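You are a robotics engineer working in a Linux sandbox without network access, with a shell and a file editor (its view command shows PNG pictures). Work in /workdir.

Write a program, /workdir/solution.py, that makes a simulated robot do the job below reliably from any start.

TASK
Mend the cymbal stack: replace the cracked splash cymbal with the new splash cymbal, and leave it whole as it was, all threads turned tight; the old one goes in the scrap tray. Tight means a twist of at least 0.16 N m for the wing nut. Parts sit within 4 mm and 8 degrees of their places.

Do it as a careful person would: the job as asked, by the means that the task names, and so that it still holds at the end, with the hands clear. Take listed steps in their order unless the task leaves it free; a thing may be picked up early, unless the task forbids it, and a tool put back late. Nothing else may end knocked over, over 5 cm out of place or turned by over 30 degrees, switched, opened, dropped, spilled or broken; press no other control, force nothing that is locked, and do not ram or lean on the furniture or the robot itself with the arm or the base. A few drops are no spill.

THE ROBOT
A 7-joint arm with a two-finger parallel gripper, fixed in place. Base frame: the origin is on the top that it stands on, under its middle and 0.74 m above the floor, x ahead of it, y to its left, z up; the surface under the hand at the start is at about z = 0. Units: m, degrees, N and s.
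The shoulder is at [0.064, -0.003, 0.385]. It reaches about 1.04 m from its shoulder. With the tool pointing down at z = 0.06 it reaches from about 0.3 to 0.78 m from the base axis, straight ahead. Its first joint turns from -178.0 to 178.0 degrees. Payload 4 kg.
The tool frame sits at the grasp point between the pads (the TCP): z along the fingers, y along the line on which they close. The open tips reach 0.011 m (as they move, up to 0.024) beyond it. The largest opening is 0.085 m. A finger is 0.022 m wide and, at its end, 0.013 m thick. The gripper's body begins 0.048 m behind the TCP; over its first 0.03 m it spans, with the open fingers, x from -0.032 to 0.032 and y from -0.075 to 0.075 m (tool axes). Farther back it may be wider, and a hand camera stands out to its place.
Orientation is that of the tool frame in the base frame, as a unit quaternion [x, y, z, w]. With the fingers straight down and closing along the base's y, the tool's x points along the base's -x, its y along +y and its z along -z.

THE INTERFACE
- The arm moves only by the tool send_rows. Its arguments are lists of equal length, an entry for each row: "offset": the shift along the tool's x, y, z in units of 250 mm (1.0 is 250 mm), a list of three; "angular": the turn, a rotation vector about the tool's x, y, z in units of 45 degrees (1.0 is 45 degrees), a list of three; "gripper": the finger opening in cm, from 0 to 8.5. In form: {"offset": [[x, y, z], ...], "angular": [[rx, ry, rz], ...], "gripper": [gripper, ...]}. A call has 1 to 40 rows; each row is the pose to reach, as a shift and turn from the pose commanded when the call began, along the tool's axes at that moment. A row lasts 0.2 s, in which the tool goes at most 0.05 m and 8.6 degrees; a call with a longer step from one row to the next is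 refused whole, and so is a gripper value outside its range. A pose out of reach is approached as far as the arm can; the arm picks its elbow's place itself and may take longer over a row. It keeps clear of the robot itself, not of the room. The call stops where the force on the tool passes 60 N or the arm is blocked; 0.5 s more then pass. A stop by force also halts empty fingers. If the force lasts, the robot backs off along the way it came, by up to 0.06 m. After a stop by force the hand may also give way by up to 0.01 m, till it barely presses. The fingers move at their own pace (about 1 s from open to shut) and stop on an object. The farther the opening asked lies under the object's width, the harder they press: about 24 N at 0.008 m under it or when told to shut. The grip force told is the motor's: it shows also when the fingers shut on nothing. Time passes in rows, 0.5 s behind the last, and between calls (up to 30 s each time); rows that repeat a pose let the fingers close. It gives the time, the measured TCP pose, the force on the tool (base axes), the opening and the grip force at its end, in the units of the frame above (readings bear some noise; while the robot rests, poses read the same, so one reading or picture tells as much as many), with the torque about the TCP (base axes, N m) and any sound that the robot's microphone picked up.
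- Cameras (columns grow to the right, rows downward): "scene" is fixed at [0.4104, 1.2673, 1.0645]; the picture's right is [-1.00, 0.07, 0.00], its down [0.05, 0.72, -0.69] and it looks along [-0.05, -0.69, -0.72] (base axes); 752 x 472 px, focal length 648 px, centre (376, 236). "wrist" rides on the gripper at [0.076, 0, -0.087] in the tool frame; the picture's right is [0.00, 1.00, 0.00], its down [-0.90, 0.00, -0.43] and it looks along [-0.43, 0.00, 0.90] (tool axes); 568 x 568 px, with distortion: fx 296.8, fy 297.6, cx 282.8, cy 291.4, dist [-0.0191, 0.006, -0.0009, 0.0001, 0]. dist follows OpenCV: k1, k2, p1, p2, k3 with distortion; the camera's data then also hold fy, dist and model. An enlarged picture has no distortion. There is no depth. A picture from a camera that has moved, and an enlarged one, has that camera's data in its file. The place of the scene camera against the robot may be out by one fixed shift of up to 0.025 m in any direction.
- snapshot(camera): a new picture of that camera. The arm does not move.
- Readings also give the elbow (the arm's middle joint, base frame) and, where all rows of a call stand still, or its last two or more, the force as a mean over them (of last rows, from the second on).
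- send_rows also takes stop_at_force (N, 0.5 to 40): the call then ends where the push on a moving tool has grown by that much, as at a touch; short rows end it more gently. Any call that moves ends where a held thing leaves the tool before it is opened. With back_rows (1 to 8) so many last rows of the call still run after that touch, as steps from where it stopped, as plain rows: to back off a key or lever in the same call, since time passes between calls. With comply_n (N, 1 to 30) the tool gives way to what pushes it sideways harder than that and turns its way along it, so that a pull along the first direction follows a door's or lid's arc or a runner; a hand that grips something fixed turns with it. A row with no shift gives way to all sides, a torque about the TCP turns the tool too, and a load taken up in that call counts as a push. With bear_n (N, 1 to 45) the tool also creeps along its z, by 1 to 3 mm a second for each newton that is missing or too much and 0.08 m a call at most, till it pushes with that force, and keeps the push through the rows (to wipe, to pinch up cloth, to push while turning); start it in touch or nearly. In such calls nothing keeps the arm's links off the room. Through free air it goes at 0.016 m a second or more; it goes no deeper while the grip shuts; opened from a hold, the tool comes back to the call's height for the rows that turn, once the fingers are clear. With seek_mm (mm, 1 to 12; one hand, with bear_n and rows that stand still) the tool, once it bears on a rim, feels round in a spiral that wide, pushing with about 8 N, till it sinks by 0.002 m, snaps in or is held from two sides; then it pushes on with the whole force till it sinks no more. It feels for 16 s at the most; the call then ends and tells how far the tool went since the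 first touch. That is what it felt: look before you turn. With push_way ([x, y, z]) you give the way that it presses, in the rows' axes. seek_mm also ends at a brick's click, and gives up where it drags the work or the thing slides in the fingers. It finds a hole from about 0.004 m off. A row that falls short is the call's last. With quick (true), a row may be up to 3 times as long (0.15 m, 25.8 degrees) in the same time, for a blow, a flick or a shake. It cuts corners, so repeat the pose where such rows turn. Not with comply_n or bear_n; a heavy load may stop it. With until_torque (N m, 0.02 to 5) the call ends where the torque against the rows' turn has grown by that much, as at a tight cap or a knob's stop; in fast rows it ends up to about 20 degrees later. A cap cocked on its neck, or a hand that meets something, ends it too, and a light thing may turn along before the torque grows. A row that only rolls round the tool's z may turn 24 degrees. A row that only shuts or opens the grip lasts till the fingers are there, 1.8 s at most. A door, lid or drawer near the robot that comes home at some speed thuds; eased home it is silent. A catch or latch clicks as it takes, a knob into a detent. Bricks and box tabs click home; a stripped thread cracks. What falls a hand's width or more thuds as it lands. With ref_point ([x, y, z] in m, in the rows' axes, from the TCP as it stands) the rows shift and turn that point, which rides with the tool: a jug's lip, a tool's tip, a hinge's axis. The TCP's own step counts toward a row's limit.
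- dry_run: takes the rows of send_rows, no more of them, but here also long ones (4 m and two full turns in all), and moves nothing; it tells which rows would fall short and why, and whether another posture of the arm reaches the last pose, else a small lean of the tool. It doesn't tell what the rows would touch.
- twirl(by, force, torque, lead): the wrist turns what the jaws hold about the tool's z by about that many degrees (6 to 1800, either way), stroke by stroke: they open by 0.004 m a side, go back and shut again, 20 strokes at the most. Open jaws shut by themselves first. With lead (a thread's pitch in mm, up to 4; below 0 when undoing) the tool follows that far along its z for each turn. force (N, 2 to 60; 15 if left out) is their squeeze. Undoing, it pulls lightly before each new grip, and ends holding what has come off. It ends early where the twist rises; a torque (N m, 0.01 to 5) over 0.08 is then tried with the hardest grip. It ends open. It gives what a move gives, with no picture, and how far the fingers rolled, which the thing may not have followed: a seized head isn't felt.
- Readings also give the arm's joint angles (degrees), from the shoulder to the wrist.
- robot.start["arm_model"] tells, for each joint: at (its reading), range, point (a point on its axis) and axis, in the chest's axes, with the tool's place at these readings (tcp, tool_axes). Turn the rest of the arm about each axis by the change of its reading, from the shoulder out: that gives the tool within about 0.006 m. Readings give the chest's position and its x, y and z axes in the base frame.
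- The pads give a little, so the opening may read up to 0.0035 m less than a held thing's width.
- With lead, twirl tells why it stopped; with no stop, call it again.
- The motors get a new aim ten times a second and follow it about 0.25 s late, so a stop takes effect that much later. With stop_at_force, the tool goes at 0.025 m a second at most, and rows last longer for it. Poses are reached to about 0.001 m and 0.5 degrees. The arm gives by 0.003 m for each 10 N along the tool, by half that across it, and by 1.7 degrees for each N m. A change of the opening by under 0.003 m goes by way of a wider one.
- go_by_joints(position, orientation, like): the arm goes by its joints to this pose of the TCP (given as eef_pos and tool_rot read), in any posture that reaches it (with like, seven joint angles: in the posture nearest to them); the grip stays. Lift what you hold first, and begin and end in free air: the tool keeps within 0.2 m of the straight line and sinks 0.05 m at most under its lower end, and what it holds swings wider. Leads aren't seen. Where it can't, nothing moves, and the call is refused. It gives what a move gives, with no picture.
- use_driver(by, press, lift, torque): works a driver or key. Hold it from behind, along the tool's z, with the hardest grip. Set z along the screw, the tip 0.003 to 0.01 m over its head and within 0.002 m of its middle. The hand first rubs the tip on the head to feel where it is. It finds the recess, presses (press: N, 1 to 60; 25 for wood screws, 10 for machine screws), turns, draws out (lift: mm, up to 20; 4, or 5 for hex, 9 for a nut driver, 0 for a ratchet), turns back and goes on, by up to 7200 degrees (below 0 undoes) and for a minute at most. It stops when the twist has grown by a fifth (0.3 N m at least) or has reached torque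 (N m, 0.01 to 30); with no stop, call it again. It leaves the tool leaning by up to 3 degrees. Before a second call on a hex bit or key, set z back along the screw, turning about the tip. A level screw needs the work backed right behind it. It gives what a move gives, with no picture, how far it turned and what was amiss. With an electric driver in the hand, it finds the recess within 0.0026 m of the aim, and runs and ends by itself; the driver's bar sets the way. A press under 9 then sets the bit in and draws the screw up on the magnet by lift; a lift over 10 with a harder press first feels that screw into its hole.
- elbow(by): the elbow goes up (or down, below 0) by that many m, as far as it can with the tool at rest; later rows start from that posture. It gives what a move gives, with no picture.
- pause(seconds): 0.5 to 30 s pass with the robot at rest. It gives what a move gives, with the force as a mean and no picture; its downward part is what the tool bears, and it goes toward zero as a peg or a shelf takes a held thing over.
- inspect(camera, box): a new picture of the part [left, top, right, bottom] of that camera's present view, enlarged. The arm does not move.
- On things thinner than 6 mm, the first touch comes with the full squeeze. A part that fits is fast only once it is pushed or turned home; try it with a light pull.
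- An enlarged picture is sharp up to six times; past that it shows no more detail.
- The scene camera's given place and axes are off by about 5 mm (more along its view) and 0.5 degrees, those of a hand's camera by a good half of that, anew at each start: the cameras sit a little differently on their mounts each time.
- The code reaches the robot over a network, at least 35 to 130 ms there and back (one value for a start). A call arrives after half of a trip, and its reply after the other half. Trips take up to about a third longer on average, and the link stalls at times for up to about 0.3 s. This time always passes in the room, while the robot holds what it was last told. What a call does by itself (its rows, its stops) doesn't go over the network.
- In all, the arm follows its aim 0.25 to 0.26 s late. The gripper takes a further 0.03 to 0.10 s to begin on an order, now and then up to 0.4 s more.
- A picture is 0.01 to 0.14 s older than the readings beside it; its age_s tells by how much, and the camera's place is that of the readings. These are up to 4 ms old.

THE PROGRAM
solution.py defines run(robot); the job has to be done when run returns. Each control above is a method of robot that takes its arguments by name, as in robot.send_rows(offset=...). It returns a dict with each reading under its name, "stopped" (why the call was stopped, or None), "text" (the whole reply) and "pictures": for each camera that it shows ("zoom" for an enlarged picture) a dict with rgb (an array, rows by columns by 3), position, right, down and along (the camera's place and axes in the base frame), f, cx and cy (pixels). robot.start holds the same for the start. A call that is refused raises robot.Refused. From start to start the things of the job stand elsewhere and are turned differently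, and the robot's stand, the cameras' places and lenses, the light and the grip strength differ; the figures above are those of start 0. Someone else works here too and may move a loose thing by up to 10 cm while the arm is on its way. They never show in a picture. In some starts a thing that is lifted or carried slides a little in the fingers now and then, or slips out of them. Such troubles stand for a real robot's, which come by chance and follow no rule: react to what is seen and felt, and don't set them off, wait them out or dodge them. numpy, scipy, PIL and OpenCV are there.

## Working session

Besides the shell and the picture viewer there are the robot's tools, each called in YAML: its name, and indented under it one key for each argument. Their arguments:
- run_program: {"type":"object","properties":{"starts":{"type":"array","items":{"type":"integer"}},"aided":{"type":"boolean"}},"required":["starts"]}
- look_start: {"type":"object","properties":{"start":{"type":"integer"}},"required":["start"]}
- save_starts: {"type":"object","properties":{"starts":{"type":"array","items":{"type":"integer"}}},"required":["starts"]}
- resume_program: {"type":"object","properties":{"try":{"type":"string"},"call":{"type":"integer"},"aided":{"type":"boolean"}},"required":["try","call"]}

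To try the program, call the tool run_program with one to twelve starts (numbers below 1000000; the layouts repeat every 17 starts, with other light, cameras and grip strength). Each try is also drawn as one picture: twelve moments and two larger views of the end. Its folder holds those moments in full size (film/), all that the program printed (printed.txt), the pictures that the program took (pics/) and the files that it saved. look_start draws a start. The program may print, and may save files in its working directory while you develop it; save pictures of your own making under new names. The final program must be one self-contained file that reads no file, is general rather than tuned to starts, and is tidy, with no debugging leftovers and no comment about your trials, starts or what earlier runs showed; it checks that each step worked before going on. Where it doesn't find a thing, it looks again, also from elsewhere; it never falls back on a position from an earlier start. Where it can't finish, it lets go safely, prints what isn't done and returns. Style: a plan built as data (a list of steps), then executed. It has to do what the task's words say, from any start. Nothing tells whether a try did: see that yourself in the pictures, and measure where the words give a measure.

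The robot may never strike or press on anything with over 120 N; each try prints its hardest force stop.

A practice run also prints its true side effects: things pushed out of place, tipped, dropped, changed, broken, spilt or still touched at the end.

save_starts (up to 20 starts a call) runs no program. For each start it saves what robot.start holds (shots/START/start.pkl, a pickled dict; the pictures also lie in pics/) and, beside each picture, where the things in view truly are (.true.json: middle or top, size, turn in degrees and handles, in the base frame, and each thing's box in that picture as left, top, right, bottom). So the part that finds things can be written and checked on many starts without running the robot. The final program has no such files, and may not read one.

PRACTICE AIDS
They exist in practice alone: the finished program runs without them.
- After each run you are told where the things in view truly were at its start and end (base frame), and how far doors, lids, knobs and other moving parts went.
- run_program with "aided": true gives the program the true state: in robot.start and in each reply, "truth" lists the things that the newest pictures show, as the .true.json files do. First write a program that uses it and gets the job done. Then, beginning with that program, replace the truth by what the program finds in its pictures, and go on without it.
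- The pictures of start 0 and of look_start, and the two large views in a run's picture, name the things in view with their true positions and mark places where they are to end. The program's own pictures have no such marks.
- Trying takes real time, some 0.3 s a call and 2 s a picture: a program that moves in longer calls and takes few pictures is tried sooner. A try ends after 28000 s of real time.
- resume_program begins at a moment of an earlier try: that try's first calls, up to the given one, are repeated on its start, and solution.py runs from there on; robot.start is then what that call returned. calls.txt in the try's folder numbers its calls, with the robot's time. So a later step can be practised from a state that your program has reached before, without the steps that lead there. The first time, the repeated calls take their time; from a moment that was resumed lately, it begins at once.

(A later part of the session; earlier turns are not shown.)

```bash
cd /workdir; cat src/f_job.py
```

```text
# ----------------------------------------------------------------------------------------------
# The job

class Job:
    """The steps of the job, with what is known of where each part is."""

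    def __init__(self, robot):
        self.robot = robot
        self.room = Room()
        self.planner = Planner(Chain(robot.start), self.room)
        self.arm = Arm(robot, self.planner)
        self.eye = Eye(robot, self.arm)
        self.where = {NUT: "rod", CHIME: "rod", FELT: "rod", OLD: "rod", NEW: "holder"}
        self.places, self.lanes, self.sides = {}, {}, {}
        self.rod = self.hold = None
        self.doubted = np.zeros(3)
        self.stroke_end = self.turned = 0.0

    # Looking

    def look_down(self, place, height, radius=None, headings=range(0, 360, 30)):
        """A picture from so high above a place, with the fingers out of the way."""
        def station(heading):
            axes = facing(heading)
            return Station([(place + height * UP + 0.12 * height * axes[:, 0] - axes @ self.eye.mount[0], axes)], heading)
        self.arm.go([station(heading) for heading in headings])
        return self.eye.look() if radius is None else self.eye.look(place, radius)

    def note(self, part, place):
        self.places[part] = place
        self.room.note(part.name, place, [(part.radius, place[2] + part.top)])
        if self.where[part] == "holder":
            self.room.note("holder", place, HOLDER_TIERS)

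    def forget(self, part):
        self.places.pop(part, None)
        self.room.things.pop(part.name, None)

    def note_stack(self):
        self.room.note("stack", self.rod, STAND_TIERS + [(part.radius, part.seat + part.top)
                                                         for part, where in self.where.items() if where == "rod"])

    def note_tray(self, sighting):
        if sighting.score < 0.45:
            raise Trouble("the scrap tray is not to be seen")
        self.room.tray = sighting.place[:2], sighting.heading

    def lookouts(self):
        """Places over which the stack may be in view, the most likely first."""
        start, scene = at(self.arm.tcp, 0.0), self.eye.room()
        guesses = sorted((STACK_LOOK.spot(view, start, 0.45) for view in (self.eye.whole, scene)), key=lambda guess: -guess.score)
        tray = spot_tray([scene], start)
        middle = (start + tray.place) / 2 if tray.score > 0.3 else start
        places = [guess.place for guess in guesses if guess.score > 0.3] + [middle]
        places += [turn(UP * angle) @ middle for angle in (15, -15, 30, -30)]
        return [place * np.clip(np.linalg.norm(place), 0.42, 0.6) / np.linalg.norm(place) for place in places]

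    def survey(self):
        lookouts = self.lookouts()
        self.arm.move(at(self.arm.tcp, max(self.arm.tcp[2], 0.43)), opening=0.085)
        for place in lookouts:
            first = self.look_down(place, 0.53, headings=[heading_of(place), heading_of(place) + 180])
            stack = STACK_LOOK.spot(first, place, 0.35)
            if stack.score > 0.6:
                break
        else:
            raise Trouble("the cymbal stack is not to be seen")
        self.rod = stack.place
        self.note_stack()
        heading = heading_of(first.tool[:, 1])
        views = [first] if apart(place, self.rod) < 0.06 else [first, self.look_down(self.rod, 0.53, headings=[heading])]
        views.append(self.look_down(self.rod, 0.53, headings=[heading + 180]))
        for view in views:
            view.hide(np.vstack([circle(at(self.rod, z), SPLASH_RADIUS + 0.006, count=24) for z in (0.085, 0.115)]))
        cells, table, floor, chart = map_table(views, self.rod)
        if table.sum() * Room.CELL ** 2 < 0.08:
            raise Trouble("the table is not to be made out")
        self.room.chart(cells, table, floor, chart)
        self.note_tray(spot_tray(views, self.rod))
        new = max((NEW_LOOK.spot(view, self.rod, 0.45, HOLDER_SEAT, [(self.rod, 0.1)]) for view in views), key=lambda new: new.score)
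        if new.score < 0.6:
            raise Trouble("the new splash is not to be seen")
        self.note(NEW, new.place)

    def measure(self):
        """Finds the rod and the hand camera's true mount from close pictures of the stack."""
        chime, heading = at(self.rod, CHIME_SEAT + CHIME_HEIGHT), heading_of(self.arm.tool[:, 1])
        rounds = []
        for swing, sense in itertools.product((0, 30, -30), (1, -1)):
            shots = [(0, [0.04, 0, 0.13]), (90, [0.05, 0.045, 0.09]), (180, [0.05, -0.045, 0.09]), (180, [0.01, 0, 0.065])]
            rounds.append(Station([(chime - facing(heading + swing + sense * angle) @ seen, facing(heading + swing + sense * angle))
                                   for angle, seen in shots]))
        views = []
        for pose in self.arm.go(rounds).poses:
            self.arm.move(*pose, rest=1)
            views.append(self.eye.look(chime - 0.02 * UP, 0.075))
        self.eye.mount, rod, agreement = calibrate(views, self.eye.mount, self.rod)
        if agreement < 0.62:
            raise Trouble("the pictures of the stack do not agree")
        self.rod = rod
        self.note_stack()

    def sight_stack(self, view):
        """Makes sure that the stand is where it was, by the topmost cymbal or felt on it."""
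        top = next((part for part in (CHIME, FELT, OLD, NEW) if self.where[part] == "rod"), None)
        look = top.look if isinstance(top, Dish) else SEATED_FELT_LOOK
        sighting = look.spot(view, self.rod, 0.11, top.seat if top else SPLASH_SEAT - FELT_HEIGHT)
        if sighting.score > 0.45 and apart(sighting.place, self.rod) > 0.006:
            self.rod = at(look.refine(self.eye.look(sighting.place, 1.4 * look.rims[0][0]), sighting.place), 0.0)
            self.note_stack()
            raise Trouble("the stand is no longer where it was")

    def locate(self, part):
        """Looks for a loose part where it was left, then all round."""
        base = HOLDER_SEAT if self.where[part] == "holder" else 0.0
        last = at(self.places[part], base)
        for shift, heading in [(0.0, 0), (0.0, 180)] + [(0.13, heading) for heading in range(0, 360, 90)]:
            near = last + shift * ahead(heading)
            try:
                view = self.look_down(near, 0.34, 0.125 + part.radius, range(heading - 90, heading + 91, 30) if shift or heading else range(0, 360, 30))
            except Trouble:
                continue
            taken = [(self.rod, 0.06)] + [(place, other.radius) for other, place in self.places.items() if other is not part and place is not None]
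            for half, least in ((0.01, 0.6), (0.125, 0.4 if part is NUT else 0.5)):
                sighting = part.look.spot(view, near, half, base, taken)
                if sighting.score > least:
                    self.note(part, part.look.refine(view, sighting.place))
                    return sighting
        raise Trouble(f"the {part.name} is not to be seen")

    def confirm(self, part, place):
        """A last close look before the fingers go to a part; a place that has been checked anew is trusted."""
        view = self.eye.look(place + part.top * UP / 2, part.radius + 0.025)
        seen, _, share = part.fit(view, place, np.eye(3), np.eye(3), (0.002, 0.002, 0.0005, 0.7, 0.7, 0.1))
        if share > 0.55 and apart(seen, place) < 0.004:
            return at(seen, place[2])
        if apart(place, self.doubted) < 0.003:
            return place
        self.doubted = place
        if self.where[part] == "rod":
            self.sight_stack(self.look_down(place, 0.3))
        raise Trouble(f"the {part.name} may no longer be where it was")

    def sight_hold(self):
        """Where the held part's bore is seen in tool axes, and its axes; the chime is told by the felt in its cup."""
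        hold, tool = self.hold, self.arm.tool
        part, inset = (FELT, SHEET * hold.axes[:, 2] + [0, 0, 0.0006]) if hold.part is CHIME else (hold.part, 0.0)
        if isinstance(hold.part, Knob):
            spread = (0.003, 0.0005, 0.003, 0.5, 4.0, 0.3)
        else:
            spread = (0.005, 0.001, 0.008 if hold.part is CHIME else 0.0003, 1.2, 0.3, 1.2)
        view = self.eye.look(self.bore(), hold.part.radius * 1.25 + 0.012)
        seen, axes, share = part.fit(view, self.arm.tcp + tool @ (hold.bore + inset), tool @ hold.axes, tool, spread,
                                     (0.0, -0.005, 0.005, -0.01, 0.01))
        return dataclasses.replace(hold, bore=tool.T @ (seen - self.arm.tcp) - inset, axes=tool.T @ axes) if share > 0.77 else None

    # Holding

    def took(self, hold):
        self.hold, self.where[hold.part] = hold, "hand"
        self.planner.load = hold.part.spheres(hold)
        self.forget(hold.part)
        self.note_stack()

    def left(self, where):
        self.where[self.hold.part] = where
        self.hold, self.planner.load = None, np.zeros((0, 4))
        self.note_stack()

    def holds(self, part):
        return self.arm.squeeze > 5 and 0.0012 < self.arm.gap and abs(self.arm.gap - part.width) < 0.005

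    def shut_on(self, part):
        self.arm.grip(part.shut)
        if not self.holds(part):
            self.arm.grip(0.062)
            self.arm.shift(0.05 * UP)
            raise Trouble(f"the fingers missed the {part.name}")

    def bore(self):
        return self.arm.tcp + self.arm.tool @ self.hold.bore

    def sink(self, height, step, force=3.0):
        """Lowers the held part till its bore is at that height; False where it touched on the way."""
        return self.arm.shift((height - self.bore()[2]) * UP, step=step, stop_at_force=force)

    def lift(self, height):
        self.arm.shift(max(height - self.bore()[2], 0.0) * UP, step=0.01)
        if not self.holds(self.hold.part):
            raise Slipped(f"the {self.hold.part.name} is not in the fingers")

    # Taking

    def take_knob(self, part):
        if self.where[part] == "rod":
            place, headings = at(self.rod, part.seat), range(0, 360, 30)
        else:
            sighting = self.locate(part)
            place = self.places[part]
            headings = (sighting.heading + 90, sighting.heading - 90) if part is NUT else range(0, 360, 30)
        self.arm.move(self.arm.place, opening=part.opened)
        grip = place + part.over * UP
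        stations = [Station([(grip + rise * UP, facing(heading)) for rise in (0.065, 0.0)]) for heading in headings]
        self.arm.go(stations, ignore=(part.name, "stack" if self.where[part] == "rod" else ""))
        place = self.confirm(part, place)
        grip = place + part.over * UP
        self.arm.move(grip + 0.03 * UP)
        if not self.arm.move(grip, step=0.004, stop_at_force=4):
            self.arm.move(grip + 0.065 * UP)
            raise Trouble(f"the fingers touched something on the way to the {part.name}")
        self.arm.settle(grip)
        self.shut_on(part)
        self.took(Hold(part, self.arm.tool.T @ (place - self.arm.tcp) * [1, 0, 1], self.arm.tool.T))
        self.lift(place[2] + 0.075)

    def pinches(self, dish, where, place, sides=(1, -1), step=6):
        """Stations at the rim of a cymbal; a steeper hand spares the wrist, but tilts the cymbal more."""
        pitches = {"rod": (16.0,) if dish is CHIME else (-3.0, 3.0), "holder": (3.0, 9.0, 15.0, 21.0), "table": (40.0,)}[where]
        pinches = [Pinch(dish, place, heading_of(place) + swing, pitch, side, 0.009 if where == "table" else dish.lead)
                   for swing in range(-150, 151, step) for pitch in pitches for side in sides]
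        return [Station(pinch.poses(), pinch, (pinch.pitch - pitches[0]) / (4 if where == "rod" else 8)
                        + 3 * (pinch.side != self.sides.get(dish, pinch.side))) for pinch in pinches]

    def take_dish(self, dish):
        where = self.where[dish]
        if where != "rod":
            self.locate(dish)
        place = at(self.rod, dish.seat) if where == "rod" else self.places[dish]
        self.arm.move(self.arm.place, opening=0.022)
        pinch = self.arm.go(self.pinches(dish, where, place), ignore=("stack",) if where == "rod" else (dish.name, where)).way
        self.confirm(dish, place)
        ready = pinch.row(0, 0.022, slack=0.003, back=0.033)
        self.arm.move(*pinch.row(0, 0.022, slack=0.003, back=0.04, up=0.012))
        arrived = self.arm.move(*ready, step=0.004, stop_at_force=4)
        if arrived:
            self.arm.settle(ready[0])
            play = self.arm.place - ready[0]
            arrived = self.arm.move(pinch.row(0, 0.022, slack=0.003)[0] + play, step=0.004, stop_at_force=3)
        if not arrived:
            self.arm.move(*pinch.row(0, 0.022, back=0.045, up=0.004))
            self.arm.shift(0.04 * UP)
            raise Trouble(f"the fingers touched something on the way to the {dish.name}")
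        rows = [pinch.row(tilt, 0.022) for tilt in np.linspace(0, pinch.tilt, int(pinch.tilt / 2.5) + 2)]
        rows += [pinch.row(pinch.tilt, opening) for opening in (0.017, 0.012, 0.012, 0.007, 0.0, 0.0, 0.0)]
        self.arm.send([(place + play, axes, opening) for place, axes, opening in rows])
        if not self.holds(dish):
            self.leave_rim(pinch)
            raise Trouble(f"the fingers missed the {dish.name}")
        self.took(pinch.hold())
        self.lift(place[2] + 0.08)

    # Putting down

    def leave_rim(self, pinch):
        """Lets a pinched cymbal rock down on what it touches, and draws the fingers out."""
        play = self.arm.place - pinch.row(pinch.tilt, 0.0)[0]
        rows = [pinch.row(pinch.tilt, 0.013)] * 2
        rows += [pinch.row(tilt, 0.013) for tilt in np.linspace(pinch.tilt, 0, int(pinch.tilt / 2.5) + 2)]
        opening = 0.013 if pinch.place[2] < 0.01 else 0.022
        rows += [pinch.row(0, opening, slack=0.004, back=back) for back in (0, 0, 0.005, 0.01, 0.015, 0.02, 0.03, 0.04)]
        self.arm.send([(place + play, axes, opening) for place, axes, opening in rows])
        self.arm.move(pinch.row(0, opening, back=0.045, up=0.04)[0])

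    def free_spots(self, part):
        """Places on the bare table round the stack, each with a cost that grows as it gets cramped, far or in the way."""
        cells = grid(self.rod, 0.35, 0.025).reshape(-1, 2)
        spots = np.c_[cells, np.full(len(cells), 0.01)]
        room = np.minimum(self.room.lookup(self.room.table_margin, spots), self.room.distance(spots)) - part.radius
        cost = (np.maximum(0.07 - room, 0) / 0.03) ** 2 + (np.linalg.norm(cells - self.rod[:2], axis=1) / 0.25) ** 2
        for user, lane in self.lanes.items():
            if user is not part:
                aside = np.linalg.norm(cells[:, None] - lane[:, :2], axis=2) - part.radius
                cost += (np.maximum(0.04 - (outside(aside, lane[:, 2] - part.top) - lane[:, 3]).min(axis=1), 0) / 0.02) ** 2
        return [(at(cells[i], 0.0), cost[i]) for i in np.argsort(cost) if room[i] > 0.012]

    def chime_stations(self, sides):
        return [Station(station.poses[::-1], dataclasses.replace(station.way, lead=CHIME.lead), cost)
< truncated lines 278-352 >
...hift(-0.013 * UP, step=0.002, stop_at_force=2)
        if not self.holds(self.hold.part):
            raise Slipped(f"the {self.hold.part.name} is not in the fingers")
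        self.left(where)
        play = self.arm.place - pinch.row(pinch.tilt, 0.0)[0]
        self.arm.send([(place + play, axes, opening) for place, axes, opening in pinch.ramp()])

    def scrap(self):
        station = self.arm.go(self.tray_stations((self.hold.side,)), ignore=("tray",))
        tray = spot_tray([self.eye.look()], self.room.tray[0], 0.26)
        if tray.score > 0.5 and apart(tray.place, self.room.tray[0]) > 0.012:
            self.note_tray(tray)
            raise Trouble("the scrap tray is no longer where it was")
        self.lay(station, "tray")

    def felt_lies_flat(self):
        """Whether the rod has gone into the felt in the held chime, and has not lifted it."""
        seen = self.sight_hold()
        return seen is not None and abs(seen.bore[1] - self.hold.bore[1]) < 0.0015

    def thread(self):
        """Lowers the held part over the rod, feeling round for its bore."""
        part = self.hold.part
        depth = ROD_TOP - (0.004 if part is NUT else 0.007 if part is CHIME else 0.009)
        self.hold = self.sight_hold() or self.hold
        self.arm.settle(at(self.rod, self.bore()[2]), self.hold.bore, tries=1)
        if self.sink(ROD_TOP + 0.006, 0.005):
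            splash = part in (OLD, NEW)
            for offset in spiral(0.0022, 4, heading_of(self.arm.tool[:, 2]), 2.5) if splash else spiral(0.0016, 2):
                self.arm.settle(at(self.rod + offset, ROD_TOP + 0.004), self.hold.bore)
                through = self.sink(depth, 0.001) or (part is NUT and self.bore()[2] < depth + 0.001)
                if through and (part is not CHIME or self.felt_lies_flat()):
                    return
                self.lift(ROD_TOP + 0.004)
                if through:
                    self.hold = self.sight_hold() or self.hold
        self.lift(0.19)
        raise Trouble(f"the {part.name} does not go over the rod")

    def centre(self):
        """Feels for the rod on all sides of the bore, and gives the place of the TCP that has it in the middle."""
        middle, across = self.arm.tcp, self.arm.tool[:, 0]
        for way in (np.cross(UP, across), across):
            self.arm.settle(middle)
            start, touches = self.arm.place, []
            for sense in (1, -1):
                self.arm.move(start + 0.004 * sense * way, step=0.0006, stop_at_force=2)
                touches.append(self.arm.tcp)
            middle = middle + way * ((np.mean(touches, axis=0) - middle) @ way)
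        return middle

    def seat(self):
        """Lowers the threaded part to its seat; where it catches on the rod's sleeve, it feels round for the way on."""
        part, middle = self.hold.part, None
        for offset in spiral(0.0008, 1):
            if self.sink(part.seat + 0.005, 0.003) and self.sink(part.seat - 0.005, 0.001):
                break
            if self.bore()[2] < part.seat + 0.0035:
                return
            self.arm.shift(0.003 * UP)
            middle = self.centre() if middle is None else middle
            self.arm.settle(middle + offset, within=0.0004)
        self.lift(0.19)
        raise Trouble(f"the {part.name} does not seat")

    def stack(self):
        hold, part = self.hold, self.hold.part
        if isinstance(part, Dish):
            stations = self.pinches(part, "rod", at(self.rod, part.seat), (hold.side,))
            for station in stations:
                station.poses = [(at(self.rod, 0.19) - station.way.axes @ hold.bore, station.way.axes)] + station.poses[2::-1]
        else:
            stations = [Station([(at(self.rod, z + part.over), facing(heading)) for z in (0.19, part.seat)]) for heading in range(0, 360, 30)]
        station = self.arm.go(stations, ignore=("stack",), level=self.level())
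        self.sight_stack(self.eye.look())
        self.thread()
        self.seat()
        if part is FELT:
            self.rod = at((self.rod + self.bore()) / 2, 0.0)
        self.left("rod")
        if isinstance(part, Dish):
            self.leave_rim(station.way)
        else:
            self.arm.grip(part.opened)
            self.arm.move(at(self.rod, 0.22))

    # The nut: the hand works it in strokes of half a turn; angles count anticlockwise from the stroke's end

    def nut_stations(self, headings, angles):
        """Stations over the rod, with the hand at one of the headings and at one of the angles of its stroke."""
        return [Station([(at(self.rod, z + NUT.over), facing(heading - angle + turned)) for z, turned in
                         ((0.19, angle), (NUT_SEAT, angle), (NUT_SEAT, 90), (NUT_SEAT, 0), (NUT_SEAT, 90), (NUT_SEAT, 180))],
                        (heading - angle, angle), rank / 10)
                for heading in headings for rank, angle in enumerate(angles)]

    def grip_nut(self, angles):
        """Grips the nut on the rod between its wings."""
        top = at(self.rod, NUT_SEAT + NUT_HEIGHT)
        self.sight_stack(self.look_down(top, 0.2))
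        wings = NUT_LOOK.spot(self.eye.look(top, 0.04), self.rod, 0.003, NUT_SEAT).heading
        self.arm.move(self.arm.place, opening=NUT.opened)
        station = self.arm.go(self.nut_stations((wings + 90, wings - 90), angles), ignore=("stack",))
        self.stroke_end, self.turned = station.way
        grip = station.poses[1][0]
        self.arm.move(grip + 0.036 * UP)
        if not self.arm.move(grip, step=0.004, stop_at_force=4):
            self.arm.move(*station.poses[0])
            raise Trouble("the fingers touched the nut from above")
        self.arm.settle(grip)
        self.shut_on(NUT)

    def roll(self, to, step, lead, **options):
        """Rolls the hand to an angle of its stroke, rising by lead for each turn; False where that was cut short."""
        place, start = self.arm.place, self.turned

        def row(angle):
            return at(place, max(place[2] + lead * (angle - start) / 360, NUT_SEAT + NUT.over - 0.001)), facing(self.stroke_end + angle)

        angles = np.linspace(start, to, math.ceil(abs(to - start) / step) + 1)[1:]
        done = self.arm.send([(*row(angle), self.arm.opening) for angle in angles], **options)
        self.turned = to if done else (heading_of(self.arm.tool[:, 1]) - self.stroke_end + 90) % 360 - 90
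        self.arm.place, self.arm.axes = row(self.turned)
        return done

    def wind(self, to, step=22.5, **options):
        """Turns the nut along its thread; a hand that is off centre swings round the rod, which tells where that is."""
        before, start = self.arm.tcp, self.turned
        done = self.roll(to, step, THREAD_PITCH, **options)
        if abs(self.turned - start) > 120:
            self.rod = self.rod + 0.5 * at((before + self.arm.tcp) / 2 - self.rod, 0.0)
        return done

    def grip_anew(self, to):
        """Lets go of the nut, goes to the other end of the stroke and grips it again."""
        self.arm.move(self.arm.place, opening=0.062)
        self.arm.move(at(self.rod, self.arm.place[2]))
        self.roll(to, 22.5, 0.0)
        self.shut_on(NUT)

    def nut_is_fast(self):
        """Tries the nut with a light pull."""
        place = self.arm.place
        self.arm.move(place, rest=3)
        rest, fast = self.arm.force[2], False
        for rise in (0.0015, 0.003, 0.0045):
            self.arm.move(place + rise * UP, rest=3)
            fast = self.arm.force[2] - rest < -2.5
            if fast:
                break
        self.arm.move(place)
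        return fast

    def unscrew(self):
        self.grip_nut(range(0, 101, 20))
        self.wind(self.turned + 50, 8.0)
        strokes = round(2 * (THREAD_TOP - NUT_SEAT) / THREAD_PITCH)
        for stroke in range(2 * strokes):
            self.wind(180)
            if stroke >= strokes - 2 and not self.nut_is_fast():
                break
            self.grip_anew(0)
        else:
            raise Trouble("the nut does not come off")
        self.took(Hold(NUT, np.array([0.0, 0.0, NUT.over]), self.arm.tool.T))
        self.lift(0.19)

    def twist(self, samples=4):
        """The torque about the rod, as a mean."""
        return np.mean([self.arm.read(self.robot.pause(seconds=0.5))["torque"][2] for _ in range(samples)])

    def set_nut_on(self):
        self.stroke_end, self.turned = self.arm.go(self.nut_stations(range(0, 360, 15), [180]), ignore=("stack",)).way
        self.sight_stack(self.eye.look())
        self.thread()
        self.sink(THREAD_TOP - 0.004, 0.001, 4)
        self.left("rod")

    def start_thread(self):
        if not self.holds(NUT):
            self.grip_nut(range(180, 79, -20))
            if self.nut_is_fast():
                return
        for _ in range(6):
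            self.wind(0, 15.0, bear_n=4)
            self.arm.place = at(self.arm.place, self.arm.tcp[2] - 0.001)
            fast = self.nut_is_fast()
            self.grip_anew(180)
            if fast:
                return
        raise Trouble("the nut does not take the thread")

    def nip_up(self):
        """Turns the nut on in small steps till it is tight; False where it turns out to be still running free."""
        for step in range(25):
            if self.turned < 1:
                self.grip_anew(180)
            self.wind(max(self.turned - 4, 0))
            twist = self.twist()
            if twist > 1.35 * TIGHT:
                return True
            if step >= 4 and twist < 0.25 * TIGHT:
                break
        return False

    def tighten(self):
        if not self.holds(NUT):
            self.grip_nut(range(180, 79, -20))
        for _ in range(22):
            if self.turned < 1:
                self.grip_anew(180)
            near = self.arm.place[2] - NUT.over < NUT_SEAT + 0.002
            if not self.wind(0, 10.0 if near else 22.5, until_torque=0.1) and self.nip_up():
                return self.back_off()
        raise Trouble("the nut does not get tight")

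    # Steps

    def bring(self, part, goal):
        if self.where[part] == goal:
            return
        if self.hold is None:
            if part is NUT and self.where[part] == "rod":
                self.unscrew()
            else:
                (self.take_dish if isinstance(part, Dish) else self.take_knob)(part)
        {"table": self.park, "tray": self.scrap, "rod": self.set_nut_on if part is NUT else self.stack}[goal]()

    def lies_in_tray(self, view):
        sighting = OLD.look.spot(view, self.room.tray[0], 0.1, TRAY_FLOOR + SPLASH_HEIGHT - SHEET)
        return sighting.score > 0.35 and self.room.off_tray(sighting.place) < -SPLASH_RADIUS / 2

    def check_tray(self):
        if not (self.lies_in_tray(self.eye.look()) or self.lies_in_tray(self.look_down(at(self.room.tray[0], 0.0), 0.36))):
            raise Trouble("the cracked splash is not to be seen in the tray")

    def check_stack(self):
        view = self.look_down(at(self.rod, NUT_SEAT), 0.25, 0.1)
        if STACK_LOOK.spot(view, self.rod, 0.01).score < 0.6 or NUT.look.spot(view, self.rod, 0.01, NUT_SEAT).score < 0.35:
            raise Trouble("the stack does not look whole")

    # After trouble

    def back_off(self):
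        """Takes the fingers off the nut, where they hold it on the rod."""
        if self.hold is None and self.holds(NUT):
            self.arm.grip(0.062)
            self.arm.shift(0.08 * UP)

    def recover(self):
        """Finds out whether a part that left the fingers has fallen back on the rod or the holder, or into the tray."""
        part, last = self.hold.part, at(self.bore(), 0.0)
        seats = {"rod": at(self.rod, THREAD_TOP if part is NUT else part.seat)}
        if part is NEW:
            seats["holder"] = at(self.room.things["holder"][0][0], HOLDER_SEAT)
        self.left("table")
        self.note(part, last)
        self.arm.shift(0.04 * UP, opening=0.062)
        for where, place in seats.items():
            if apart(place, last) < 0.06 and part.look.spot(self.look_down(place, 0.2, part.radius + 0.03), place, 0.004, place[2]).score > 0.5:
                self.forget(part)
                self.where[part] = where
                return self.note_stack() if where == "rod" else self.note(part, place)
        if part is OLD and self.lies_in_tray(self.look_down(at(self.room.tray[0], 0.0), 0.36)):
            self.forget(part)
            self.where[part] = "tray"

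    def let_go(self):
        """Sets down what is still held, and lifts the hand clear."""
        if self.hold is not None:
            self.park()
        self.back_off()
        self.arm.move(at(self.arm.place, max(self.arm.place[2], 0.25)))

    def attempt(self, title, action, *arguments):
        """Runs a step, again where it meets with trouble; False where it could not be done."""
        slipped = False
        for _ in range(5):
            try:
                if slipped and self.hold is not None:
                    self.recover()
                slipped = False
                action(self, *arguments)
                return True
            except (Trouble, self.robot.Refused) as trouble:
                print(f"{title}: {trouble}")
                slipped = isinstance(trouble, Slipped) or (self.hold is not None and not self.holds(self.hold.part))
                try:
                    self.back_off()
                except (Trouble, self.robot.Refused):
                    pass
        return False


# Each step: its title, whether later steps depend on it, what to do and with what.
PLAN = [
    ("find the stack, the new splash and the tray", True, Job.survey),
    ("measure the stack", True, Job.measure),
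    ("plan where parts can be set down", True, Job.reserve),
    ("unscrew the wing nut and set it down", True, Job.bring, NUT, "table"),
    ("take off the chime with the top felt", True, Job.bring, CHIME, "table"),
    ("take off the middle felt", True, Job.bring, FELT, "table"),
    ("put the cracked splash in the scrap tray", True, Job.bring, OLD, "tray"),
    ("see that it lies in the tray", False, Job.check_tray),
    ("put the new splash on the rod", True, Job.bring, NEW, "rod"),
    ("put the middle felt back", True, Job.bring, FELT, "rod"),
    ("put the chime back with the top felt", True, Job.bring, CHIME, "rod"),
    ("set the wing nut on the rod", True, Job.bring, NUT, "rod"),
    ("start it on its thread", True, Job.start_thread),
    ("turn the wing nut tight", True, Job.tighten),
    ("see that the stack is whole", False, Job.check_stack),
]


def run(robot):
    job, undone = Job(robot), []
    for number, (title, needed, *step) in enumerate(PLAN):
        if job.attempt(title, *step):
            continue
        undone.append(title)
        if needed:
            undone += [later[0] for later in PLAN[number + 1:]]
            job.attempt("let go", Job.let_go)
            break
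    print("Not done: " + "; ".join(undone) if undone else "Done.")
```

```bash
cd /workdir; sed -n 272,358p src/f_job.py; cat src/e_parts.py
```

```text
                aside = np.linalg.norm(cells[:, None] - lane[:, :2], axis=2) - part.radius
                cost += (np.maximum(0.04 - (outside(aside, lane[:, 2] - part.top) - lane[:, 3]).min(axis=1), 0) / 0.02) ** 2
        return [(at(cells[i], 0.0), cost[i]) for i in np.argsort(cost) if room[i] > 0.012]

    def chime_stations(self, sides):
        return [Station(station.poses[::-1], dataclasses.replace(station.way, lead=CHIME.lead), cost)
                for spot, cost in self.free_spots(CHIME)[:60] for station in self.pinches(CHIME, "table", spot, sides, 20)]

    def knob_stations(self, part):
        return [Station([(spot + (part.over + rise) * UP, facing(heading)) for rise in (0.06, 0.0)], cost=cost)
                for spot, cost in self.free_spots(part)[:30] for heading in range(0, 360, 45)]

    def lane(self, station):
        return np.vstack([self.planner.sweep(station), [*station.way.place, station.way.dish.radius]])

    def reserve(self):
        """Chooses which way up the hand takes each cymbal, and notes the lanes in which nothing should be parked."""
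        def ends(dish, sides):
            yield self.pinches(dish, "rod", at(self.rod, dish.seat), sides), ("stack",)
            if dish is OLD:
                yield self.tray_stations(sides), ("tray", "stack")
            elif dish is NEW:
                yield self.pinches(NEW, "holder", self.places[NEW], sides), (NEW.name, "holder", "stack")
            else:
                yield self.chime_stations(sides), ()

        for dish in (OLD, NEW, CHIME):
            options = [sum((self.planner.rank(stations, self.arm.joints, ignore)[:1] for stations, ignore in ends(dish, [side])), [])
                       for side in (1, -1)]
            best = min(options, key=lambda option: (-len(option), sum(station.cost for station in option)))
            if best:
                self.sides[dish], self.lanes[dish] = best[0].way.side, np.vstack([self.lane(station) for station in best])

    def park(self):
        part = self.hold.part
        if part in (OLD, NEW):
            stations = [station for spot, cost in self.free_spots(part)[:20] for station in self.lay_stations(spot, (self.hold.side,), 30, cost)]
            return self.lay(self.arm.go(stations), "table")
        stations = self.chime_stations((self.hold.side,)) if part is CHIME else self.knob_stations(part)
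        station = self.arm.go(stations, ignore=(), level=self.level())
        self.sink(0.016, 0.02, 6)
        if self.sink(-0.006, 0.002) or self.bore()[2] > (0.018 if part is CHIME else 0.011):
            self.room.note(f"something under the {part.name}", self.bore(), [(0.04, TRAY_RIM)])
            self.lift(0.07)
            raise Trouble(f"the {part.name} did not come down on the table")
        place = station.way.place if part is CHIME else at(self.bore(), 0.0)
        self.left("table")
        if part is CHIME:
            self.lanes[part] = self.lane(station)
            self.leave_rim(station.way)
        else:
            self.arm.grip(part.opened)
            self.arm.shift(0.065 * UP)
        self.note(part, place)

    def level(self):
        """The tool direction that has to stay upright while the part is carried."""
        return self.hold.axes[:, 2] if self.hold.part is CHIME else None

    def lay_stations(self, place, sides, step, cost=0.0, offset=0 * UP):
        """Ways to bring the far edge of a held splash down, so that it comes to lie at a place; an offset is come in from."""
        stations = []
        for heading, pitch, side in itertools.product(range(0, 360, step), (22.0, 17.0), sides):
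            pinch = Pinch(LYING, place + offset + 0.003 * ahead(heading), heading, pitch, side, OLD.lead)
            touch, ramp = pinch.row(pinch.tilt, 0.0)[0], pinch.ramp()
            way = [touch + 0.07 * UP - 0.03 * ahead(heading) + 5 * offset, touch + 0.012 * UP + 2.5 * offset, touch + 0.007 * UP]
            if offset @ ahead(heading) < 0.001:
                poses = [(spot, pinch.axes) for spot in way] + [ramp[i][:2] for i in (6, -4, -1)]
                stations.append(Station(poses, pinch, cost + (22 - pitch) / 3))
        return stations

    def tray_stations(self, sides):
        middle, turned = self.room.tray
        offsets = [0 * UP] + [0.012 * ahead(turned + angle) for angle in range(0, 360, 90)]
        return [station for offset in offsets for station in self.lay_stations(at(middle, TRAY_FLOOR), sides, 10, 1.5 * offset.any(), offset)]

    def lay(self, station, where):
        pinch = station.way
        self.arm.move(*station.poses[1], step=0.015, stop_at_force=3)
        self.arm.move(*station.poses[2], step=0.004, stop_at_force=2)
        self.arm.shift(-0.013 * UP, step=0.002, stop_at_force=2)
        if not self.holds(self.hold.part):
            raise Slipped(f"the {self.hold.part.name} is not in the fingers")
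        self.left(where)
        play = self.arm.place - pinch.row(pinch.tilt, 0.0)[0]
        self.arm.send([(place + play, axes, opening) for place, axes, opening in pinch.ramp()])

class Eye:
    """The robot's cameras."""

    def __init__(self, robot, arm):
        self.robot, self.arm = robot, arm
        picture = robot.start["pictures"]["wrist"]
        place, axes = camera_pose(picture)
        self.mount = arm.tool.T @ (place - arm.tcp), arm.tool.T @ axes
        self.whole = self.view(picture)

    def view(self, picture):
        view = View(picture, self.mount, self.arm.tcp, self.arm.tool)
        view.hide_hand(self.arm.gap)
        return view

    def room(self):
        picture = self.robot.snapshot(camera="scene")["pictures"]["scene"]
        return View(picture, camera_pose(picture))

    def look(self, point=None, radius=None):
        """A picture from the hand: the whole view, or an enlarged one of what lies round a point."""
        if point is None:
            return self.view(self.robot.snapshot(camera="wrist")["pictures"]["wrist"])
        self.whole.tcp, self.whole.tool = self.arm.tcp, self.arm.tool
        self.whole.remount(self.mount)
        size, middle = min(self.whole.clear.shape), self.whole.project(point)
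        reach = np.abs(self.whole.project(circle(point, radius, self.whole.axes)) - middle).max()
        side = int(np.clip(2 * reach, size / 6, size))
        left, top = np.clip(middle - side / 2, 0, size - side).astype(int).tolist()
        reply = self.robot.inspect(camera="wrist", box=[left, top, left + side, top + side])
        return self.view(reply["pictures"]["zoom"])


# ----------------------------------------------------------------------------------------------
# The parts

@dataclass(frozen=True)
class Part:
    """A part with a bore; its place is the middle of the bore's lower end."""
    name: str
    look: Round
    radius: float
    top: float
    seat: float

    def outlines(self, view, place, axes):
        """The edges that it shows in a view, in its own axes."""
        return [circle(z * UP, radius) for radius, z in self.look.rims]

    def fit(self, view, place, axes, frame, spread, trials=(0.0,)):
        """Its place and axes as a picture shows them, and the share of its edges that is seen there.

        spread tells how far it may be shifted along each axis of the frame and turned about it;
        the fit is begun from each of the trial shifts along the frame's first axis.
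        """
        edges = self.outlines(view, place, axes)

        def pose(values):
            return place + frame @ values[:3], turn(frame @ values[3:]) @ axes

        def placed(values):
            middle, turned = pose(values)
            return [(view, middle + edge @ turned.T, 0.0) for edge in edges]

        fits = [fit_outlines(placed, np.r_[shift, np.zeros(5)], np.array(spread), (0.004, 0.002, 0.001, 0.0006), 0.0002) for shift in trials]
        values, _, shares = max(fits, key=lambda fit: np.mean(fit[2]) - 10 * abs(fit[0][0]))
        return (*pose(values), np.mean(shares))


@dataclass(frozen=True)
class Knob(Part):
    """A part that is gripped from above, with the TCP so far over its place."""
    over: float
    opened: float
    shut: float
    width: float

    def spheres(self, hold):
        return np.array([[*(hold.bore + hold.axes[:, 2] * 0.012), self.radius]])


@dataclass(frozen=True)
class Dish(Part):
    """A cymbal: the height of its rim over its place, the pitch of pads that lie flat on its brim,
    how far past its middle it rocks, and how far the rim stays ahead of the TCP in a pinch."""
    rim: float
    brim: float
    pivot: float
    lead: float
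    width: float = 0.002

    def outlines(self, view, place, axes):
        band = np.vstack([circle((self.rim + z) * UP, self.radius) for z in (-SHEET / 2, SHEET / 2)])
        return [(view.hull(place + band @ axes.T, 240) - place) @ axes]

    def rocked(self, place, heading, tilt):
        """The near point of the rim when that is lifted till the cymbal tilts so much."""
        arm = complex(self.radius + self.pivot, self.rim) * np.exp(1j * math.radians(tilt))
        return place + ahead(heading) * (self.pivot - arm.real) + UP * arm.imag

    def spheres(self, hold):
        rim = circle(hold.bore + self.rim * hold.axes[:, 2], self.radius - 0.003, hold.axes, 20)
        brim = circle(hold.bore + self.rim * 0.6 * hold.axes[:, 2], self.radius * 0.6, hold.axes, 10)
        return np.vstack([np.c_[rim, [0.005] * 20], np.c_[brim, [0.008] * 10], [*hold.bore, 0.02]])


NUT = Knob("wing nut", NUT_LOOK, WING_RADIUS, NUT_HEIGHT, NUT_SEAT, over=0.027, opened=0.036, shut=0.0, width=0.022)
FELT = Knob("middle felt", FELT_LOOK, FELT_RADIUS, FELT_HEIGHT, FELT_SEAT, over=0.025, opened=0.052, shut=0.03, width=0.037)
CHIME = Dish("chime", CHIME_LOOK, CHIME_RADIUS, CHIME_HEIGHT, CHIME_SEAT, rim=0.0193, brim=16.0, pivot=CHIME_FOOT, lead=0.005)
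OLD = Dish("cracked splash", OLD_LOOK, SPLASH_RADIUS, SHEET, SPLASH_SEAT, rim=-0.01475, brim=-9.6, pivot=0.018, lead=-0.005)
NEW = dataclasses.replace(OLD, name="new splash", look=NEW_LOOK)
LYING = dataclasses.replace(OLD, name="splash that lies on its rim", rim=0.0, pivot=SPLASH_RADIUS)


@dataclass
class Hold:
    """A part in the fingers: its bore and its axes in tool axes, and which way up the hand is."""
    part: Part
    bore: np.ndarray
    axes: np.ndarray
    side: int = 1


@dataclass(frozen=True)
class Pinch:
    """The hand at the rim of a cymbal that stands at a place."""
    dish: Dish
    place: np.ndarray
    heading: float
    pitch: float
    side: int
    lead: float

    @property
    def axes(self):
        return facing(self.heading, self.pitch, self.side)

    @property
    def tilt(self):
        """The cymbal's tilt when its brim lies flat between the pads."""
        return self.pitch - self.dish.brim

    def row(self, tilt, opening, slack=0.0, back=0.0, up=0.0):
        """The row that has the lower pad at the rim, or by slack under it, as far as the table allows."""
        _, across, forward = (self.axes * [1, self.side, 1]).T
        place = (self.dish.rocked(self.place, self.heading, tilt) - self.lead * forward
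                 + (max(opening - SHEET, 0) / 2 - slack) * across - back * ahead(self.heading))
        lowest = TIP_REACH * -forward[2] + (opening / 2 + 0.011) * across[2] + 0.0008
        return at(place, max(place[2], lowest) + up), self.axes, opening

    def poses(self):
        rows = [self.row(0, 0.022, back=0.045, up=0.04), self.row(0, 0.022, back=0.04), self.row(0, 0.022),
                self.row(self.tilt, 0.0, up=0.08)]
        return [row[:2] for row in rows]

    def ramp(self):
        """Rows that open the hand and steepen it to a ramp, off which the rim then slides."""
        steps = zip(np.linspace(self.pitch, 45, 7), (0.008, 0.012, 0.016, 0.02, 0.025, 0.03, 0.03))
        rows = [dataclasses.replace(self, pitch=pitch).row(self.tilt, opening) for pitch, opening in steps]
        steps = zip(np.linspace(self.lead, 0.032, 12), np.linspace(self.tilt, 12, 12))
        rows += [dataclasses.replace(self, pitch=45, lead=lead).row(tilt, 0.03) for lead, tilt in steps]
        return rows + [(rows[-1][0] + k * (0.025 * UP - 0.012 * ahead(self.heading)), *rows[-1][1:]) for k in (0, 1, 2, 3)]

    def hold(self):
        """How the cymbal ends up in the fingers; tilted steeply, it slides till its bore meets the pin."""
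        tcp = self.row(self.tilt, 0.0)[0]
        axes = turn(np.cross(UP, ahead(self.heading)) * self.tilt)
        pivot = self.dish.pivot * ahead(self.heading)
        bore = self.axes.T @ (self.place + pivot - axes @ pivot - tcp) + [0, 0, 0.004 if self.tilt > 27 else 0.0]
        return Hold(self.dish, bore, self.axes.T @ axes, self.side)


def spiral(step, rings, heading=0.0, stretch=1.0):
    """Level offsets on a honeycomb, from the middle outward; stretched, it goes farther along the heading than across."""
    way, side = ahead(heading), ahead(heading + 90)
    spots = [(i + j / 2, j * math.sqrt(0.75)) for i, j in itertools.product(range(-2 * rings, 2 * rings + 1), repeat=2)]
    spots = sorted((round(math.hypot(u, v * stretch), 2), math.atan2(v, u), u, v) for u, v in spots)
    return [step * (u * way + v * side) for reach, _, u, v in spots if reach <= rings]
```

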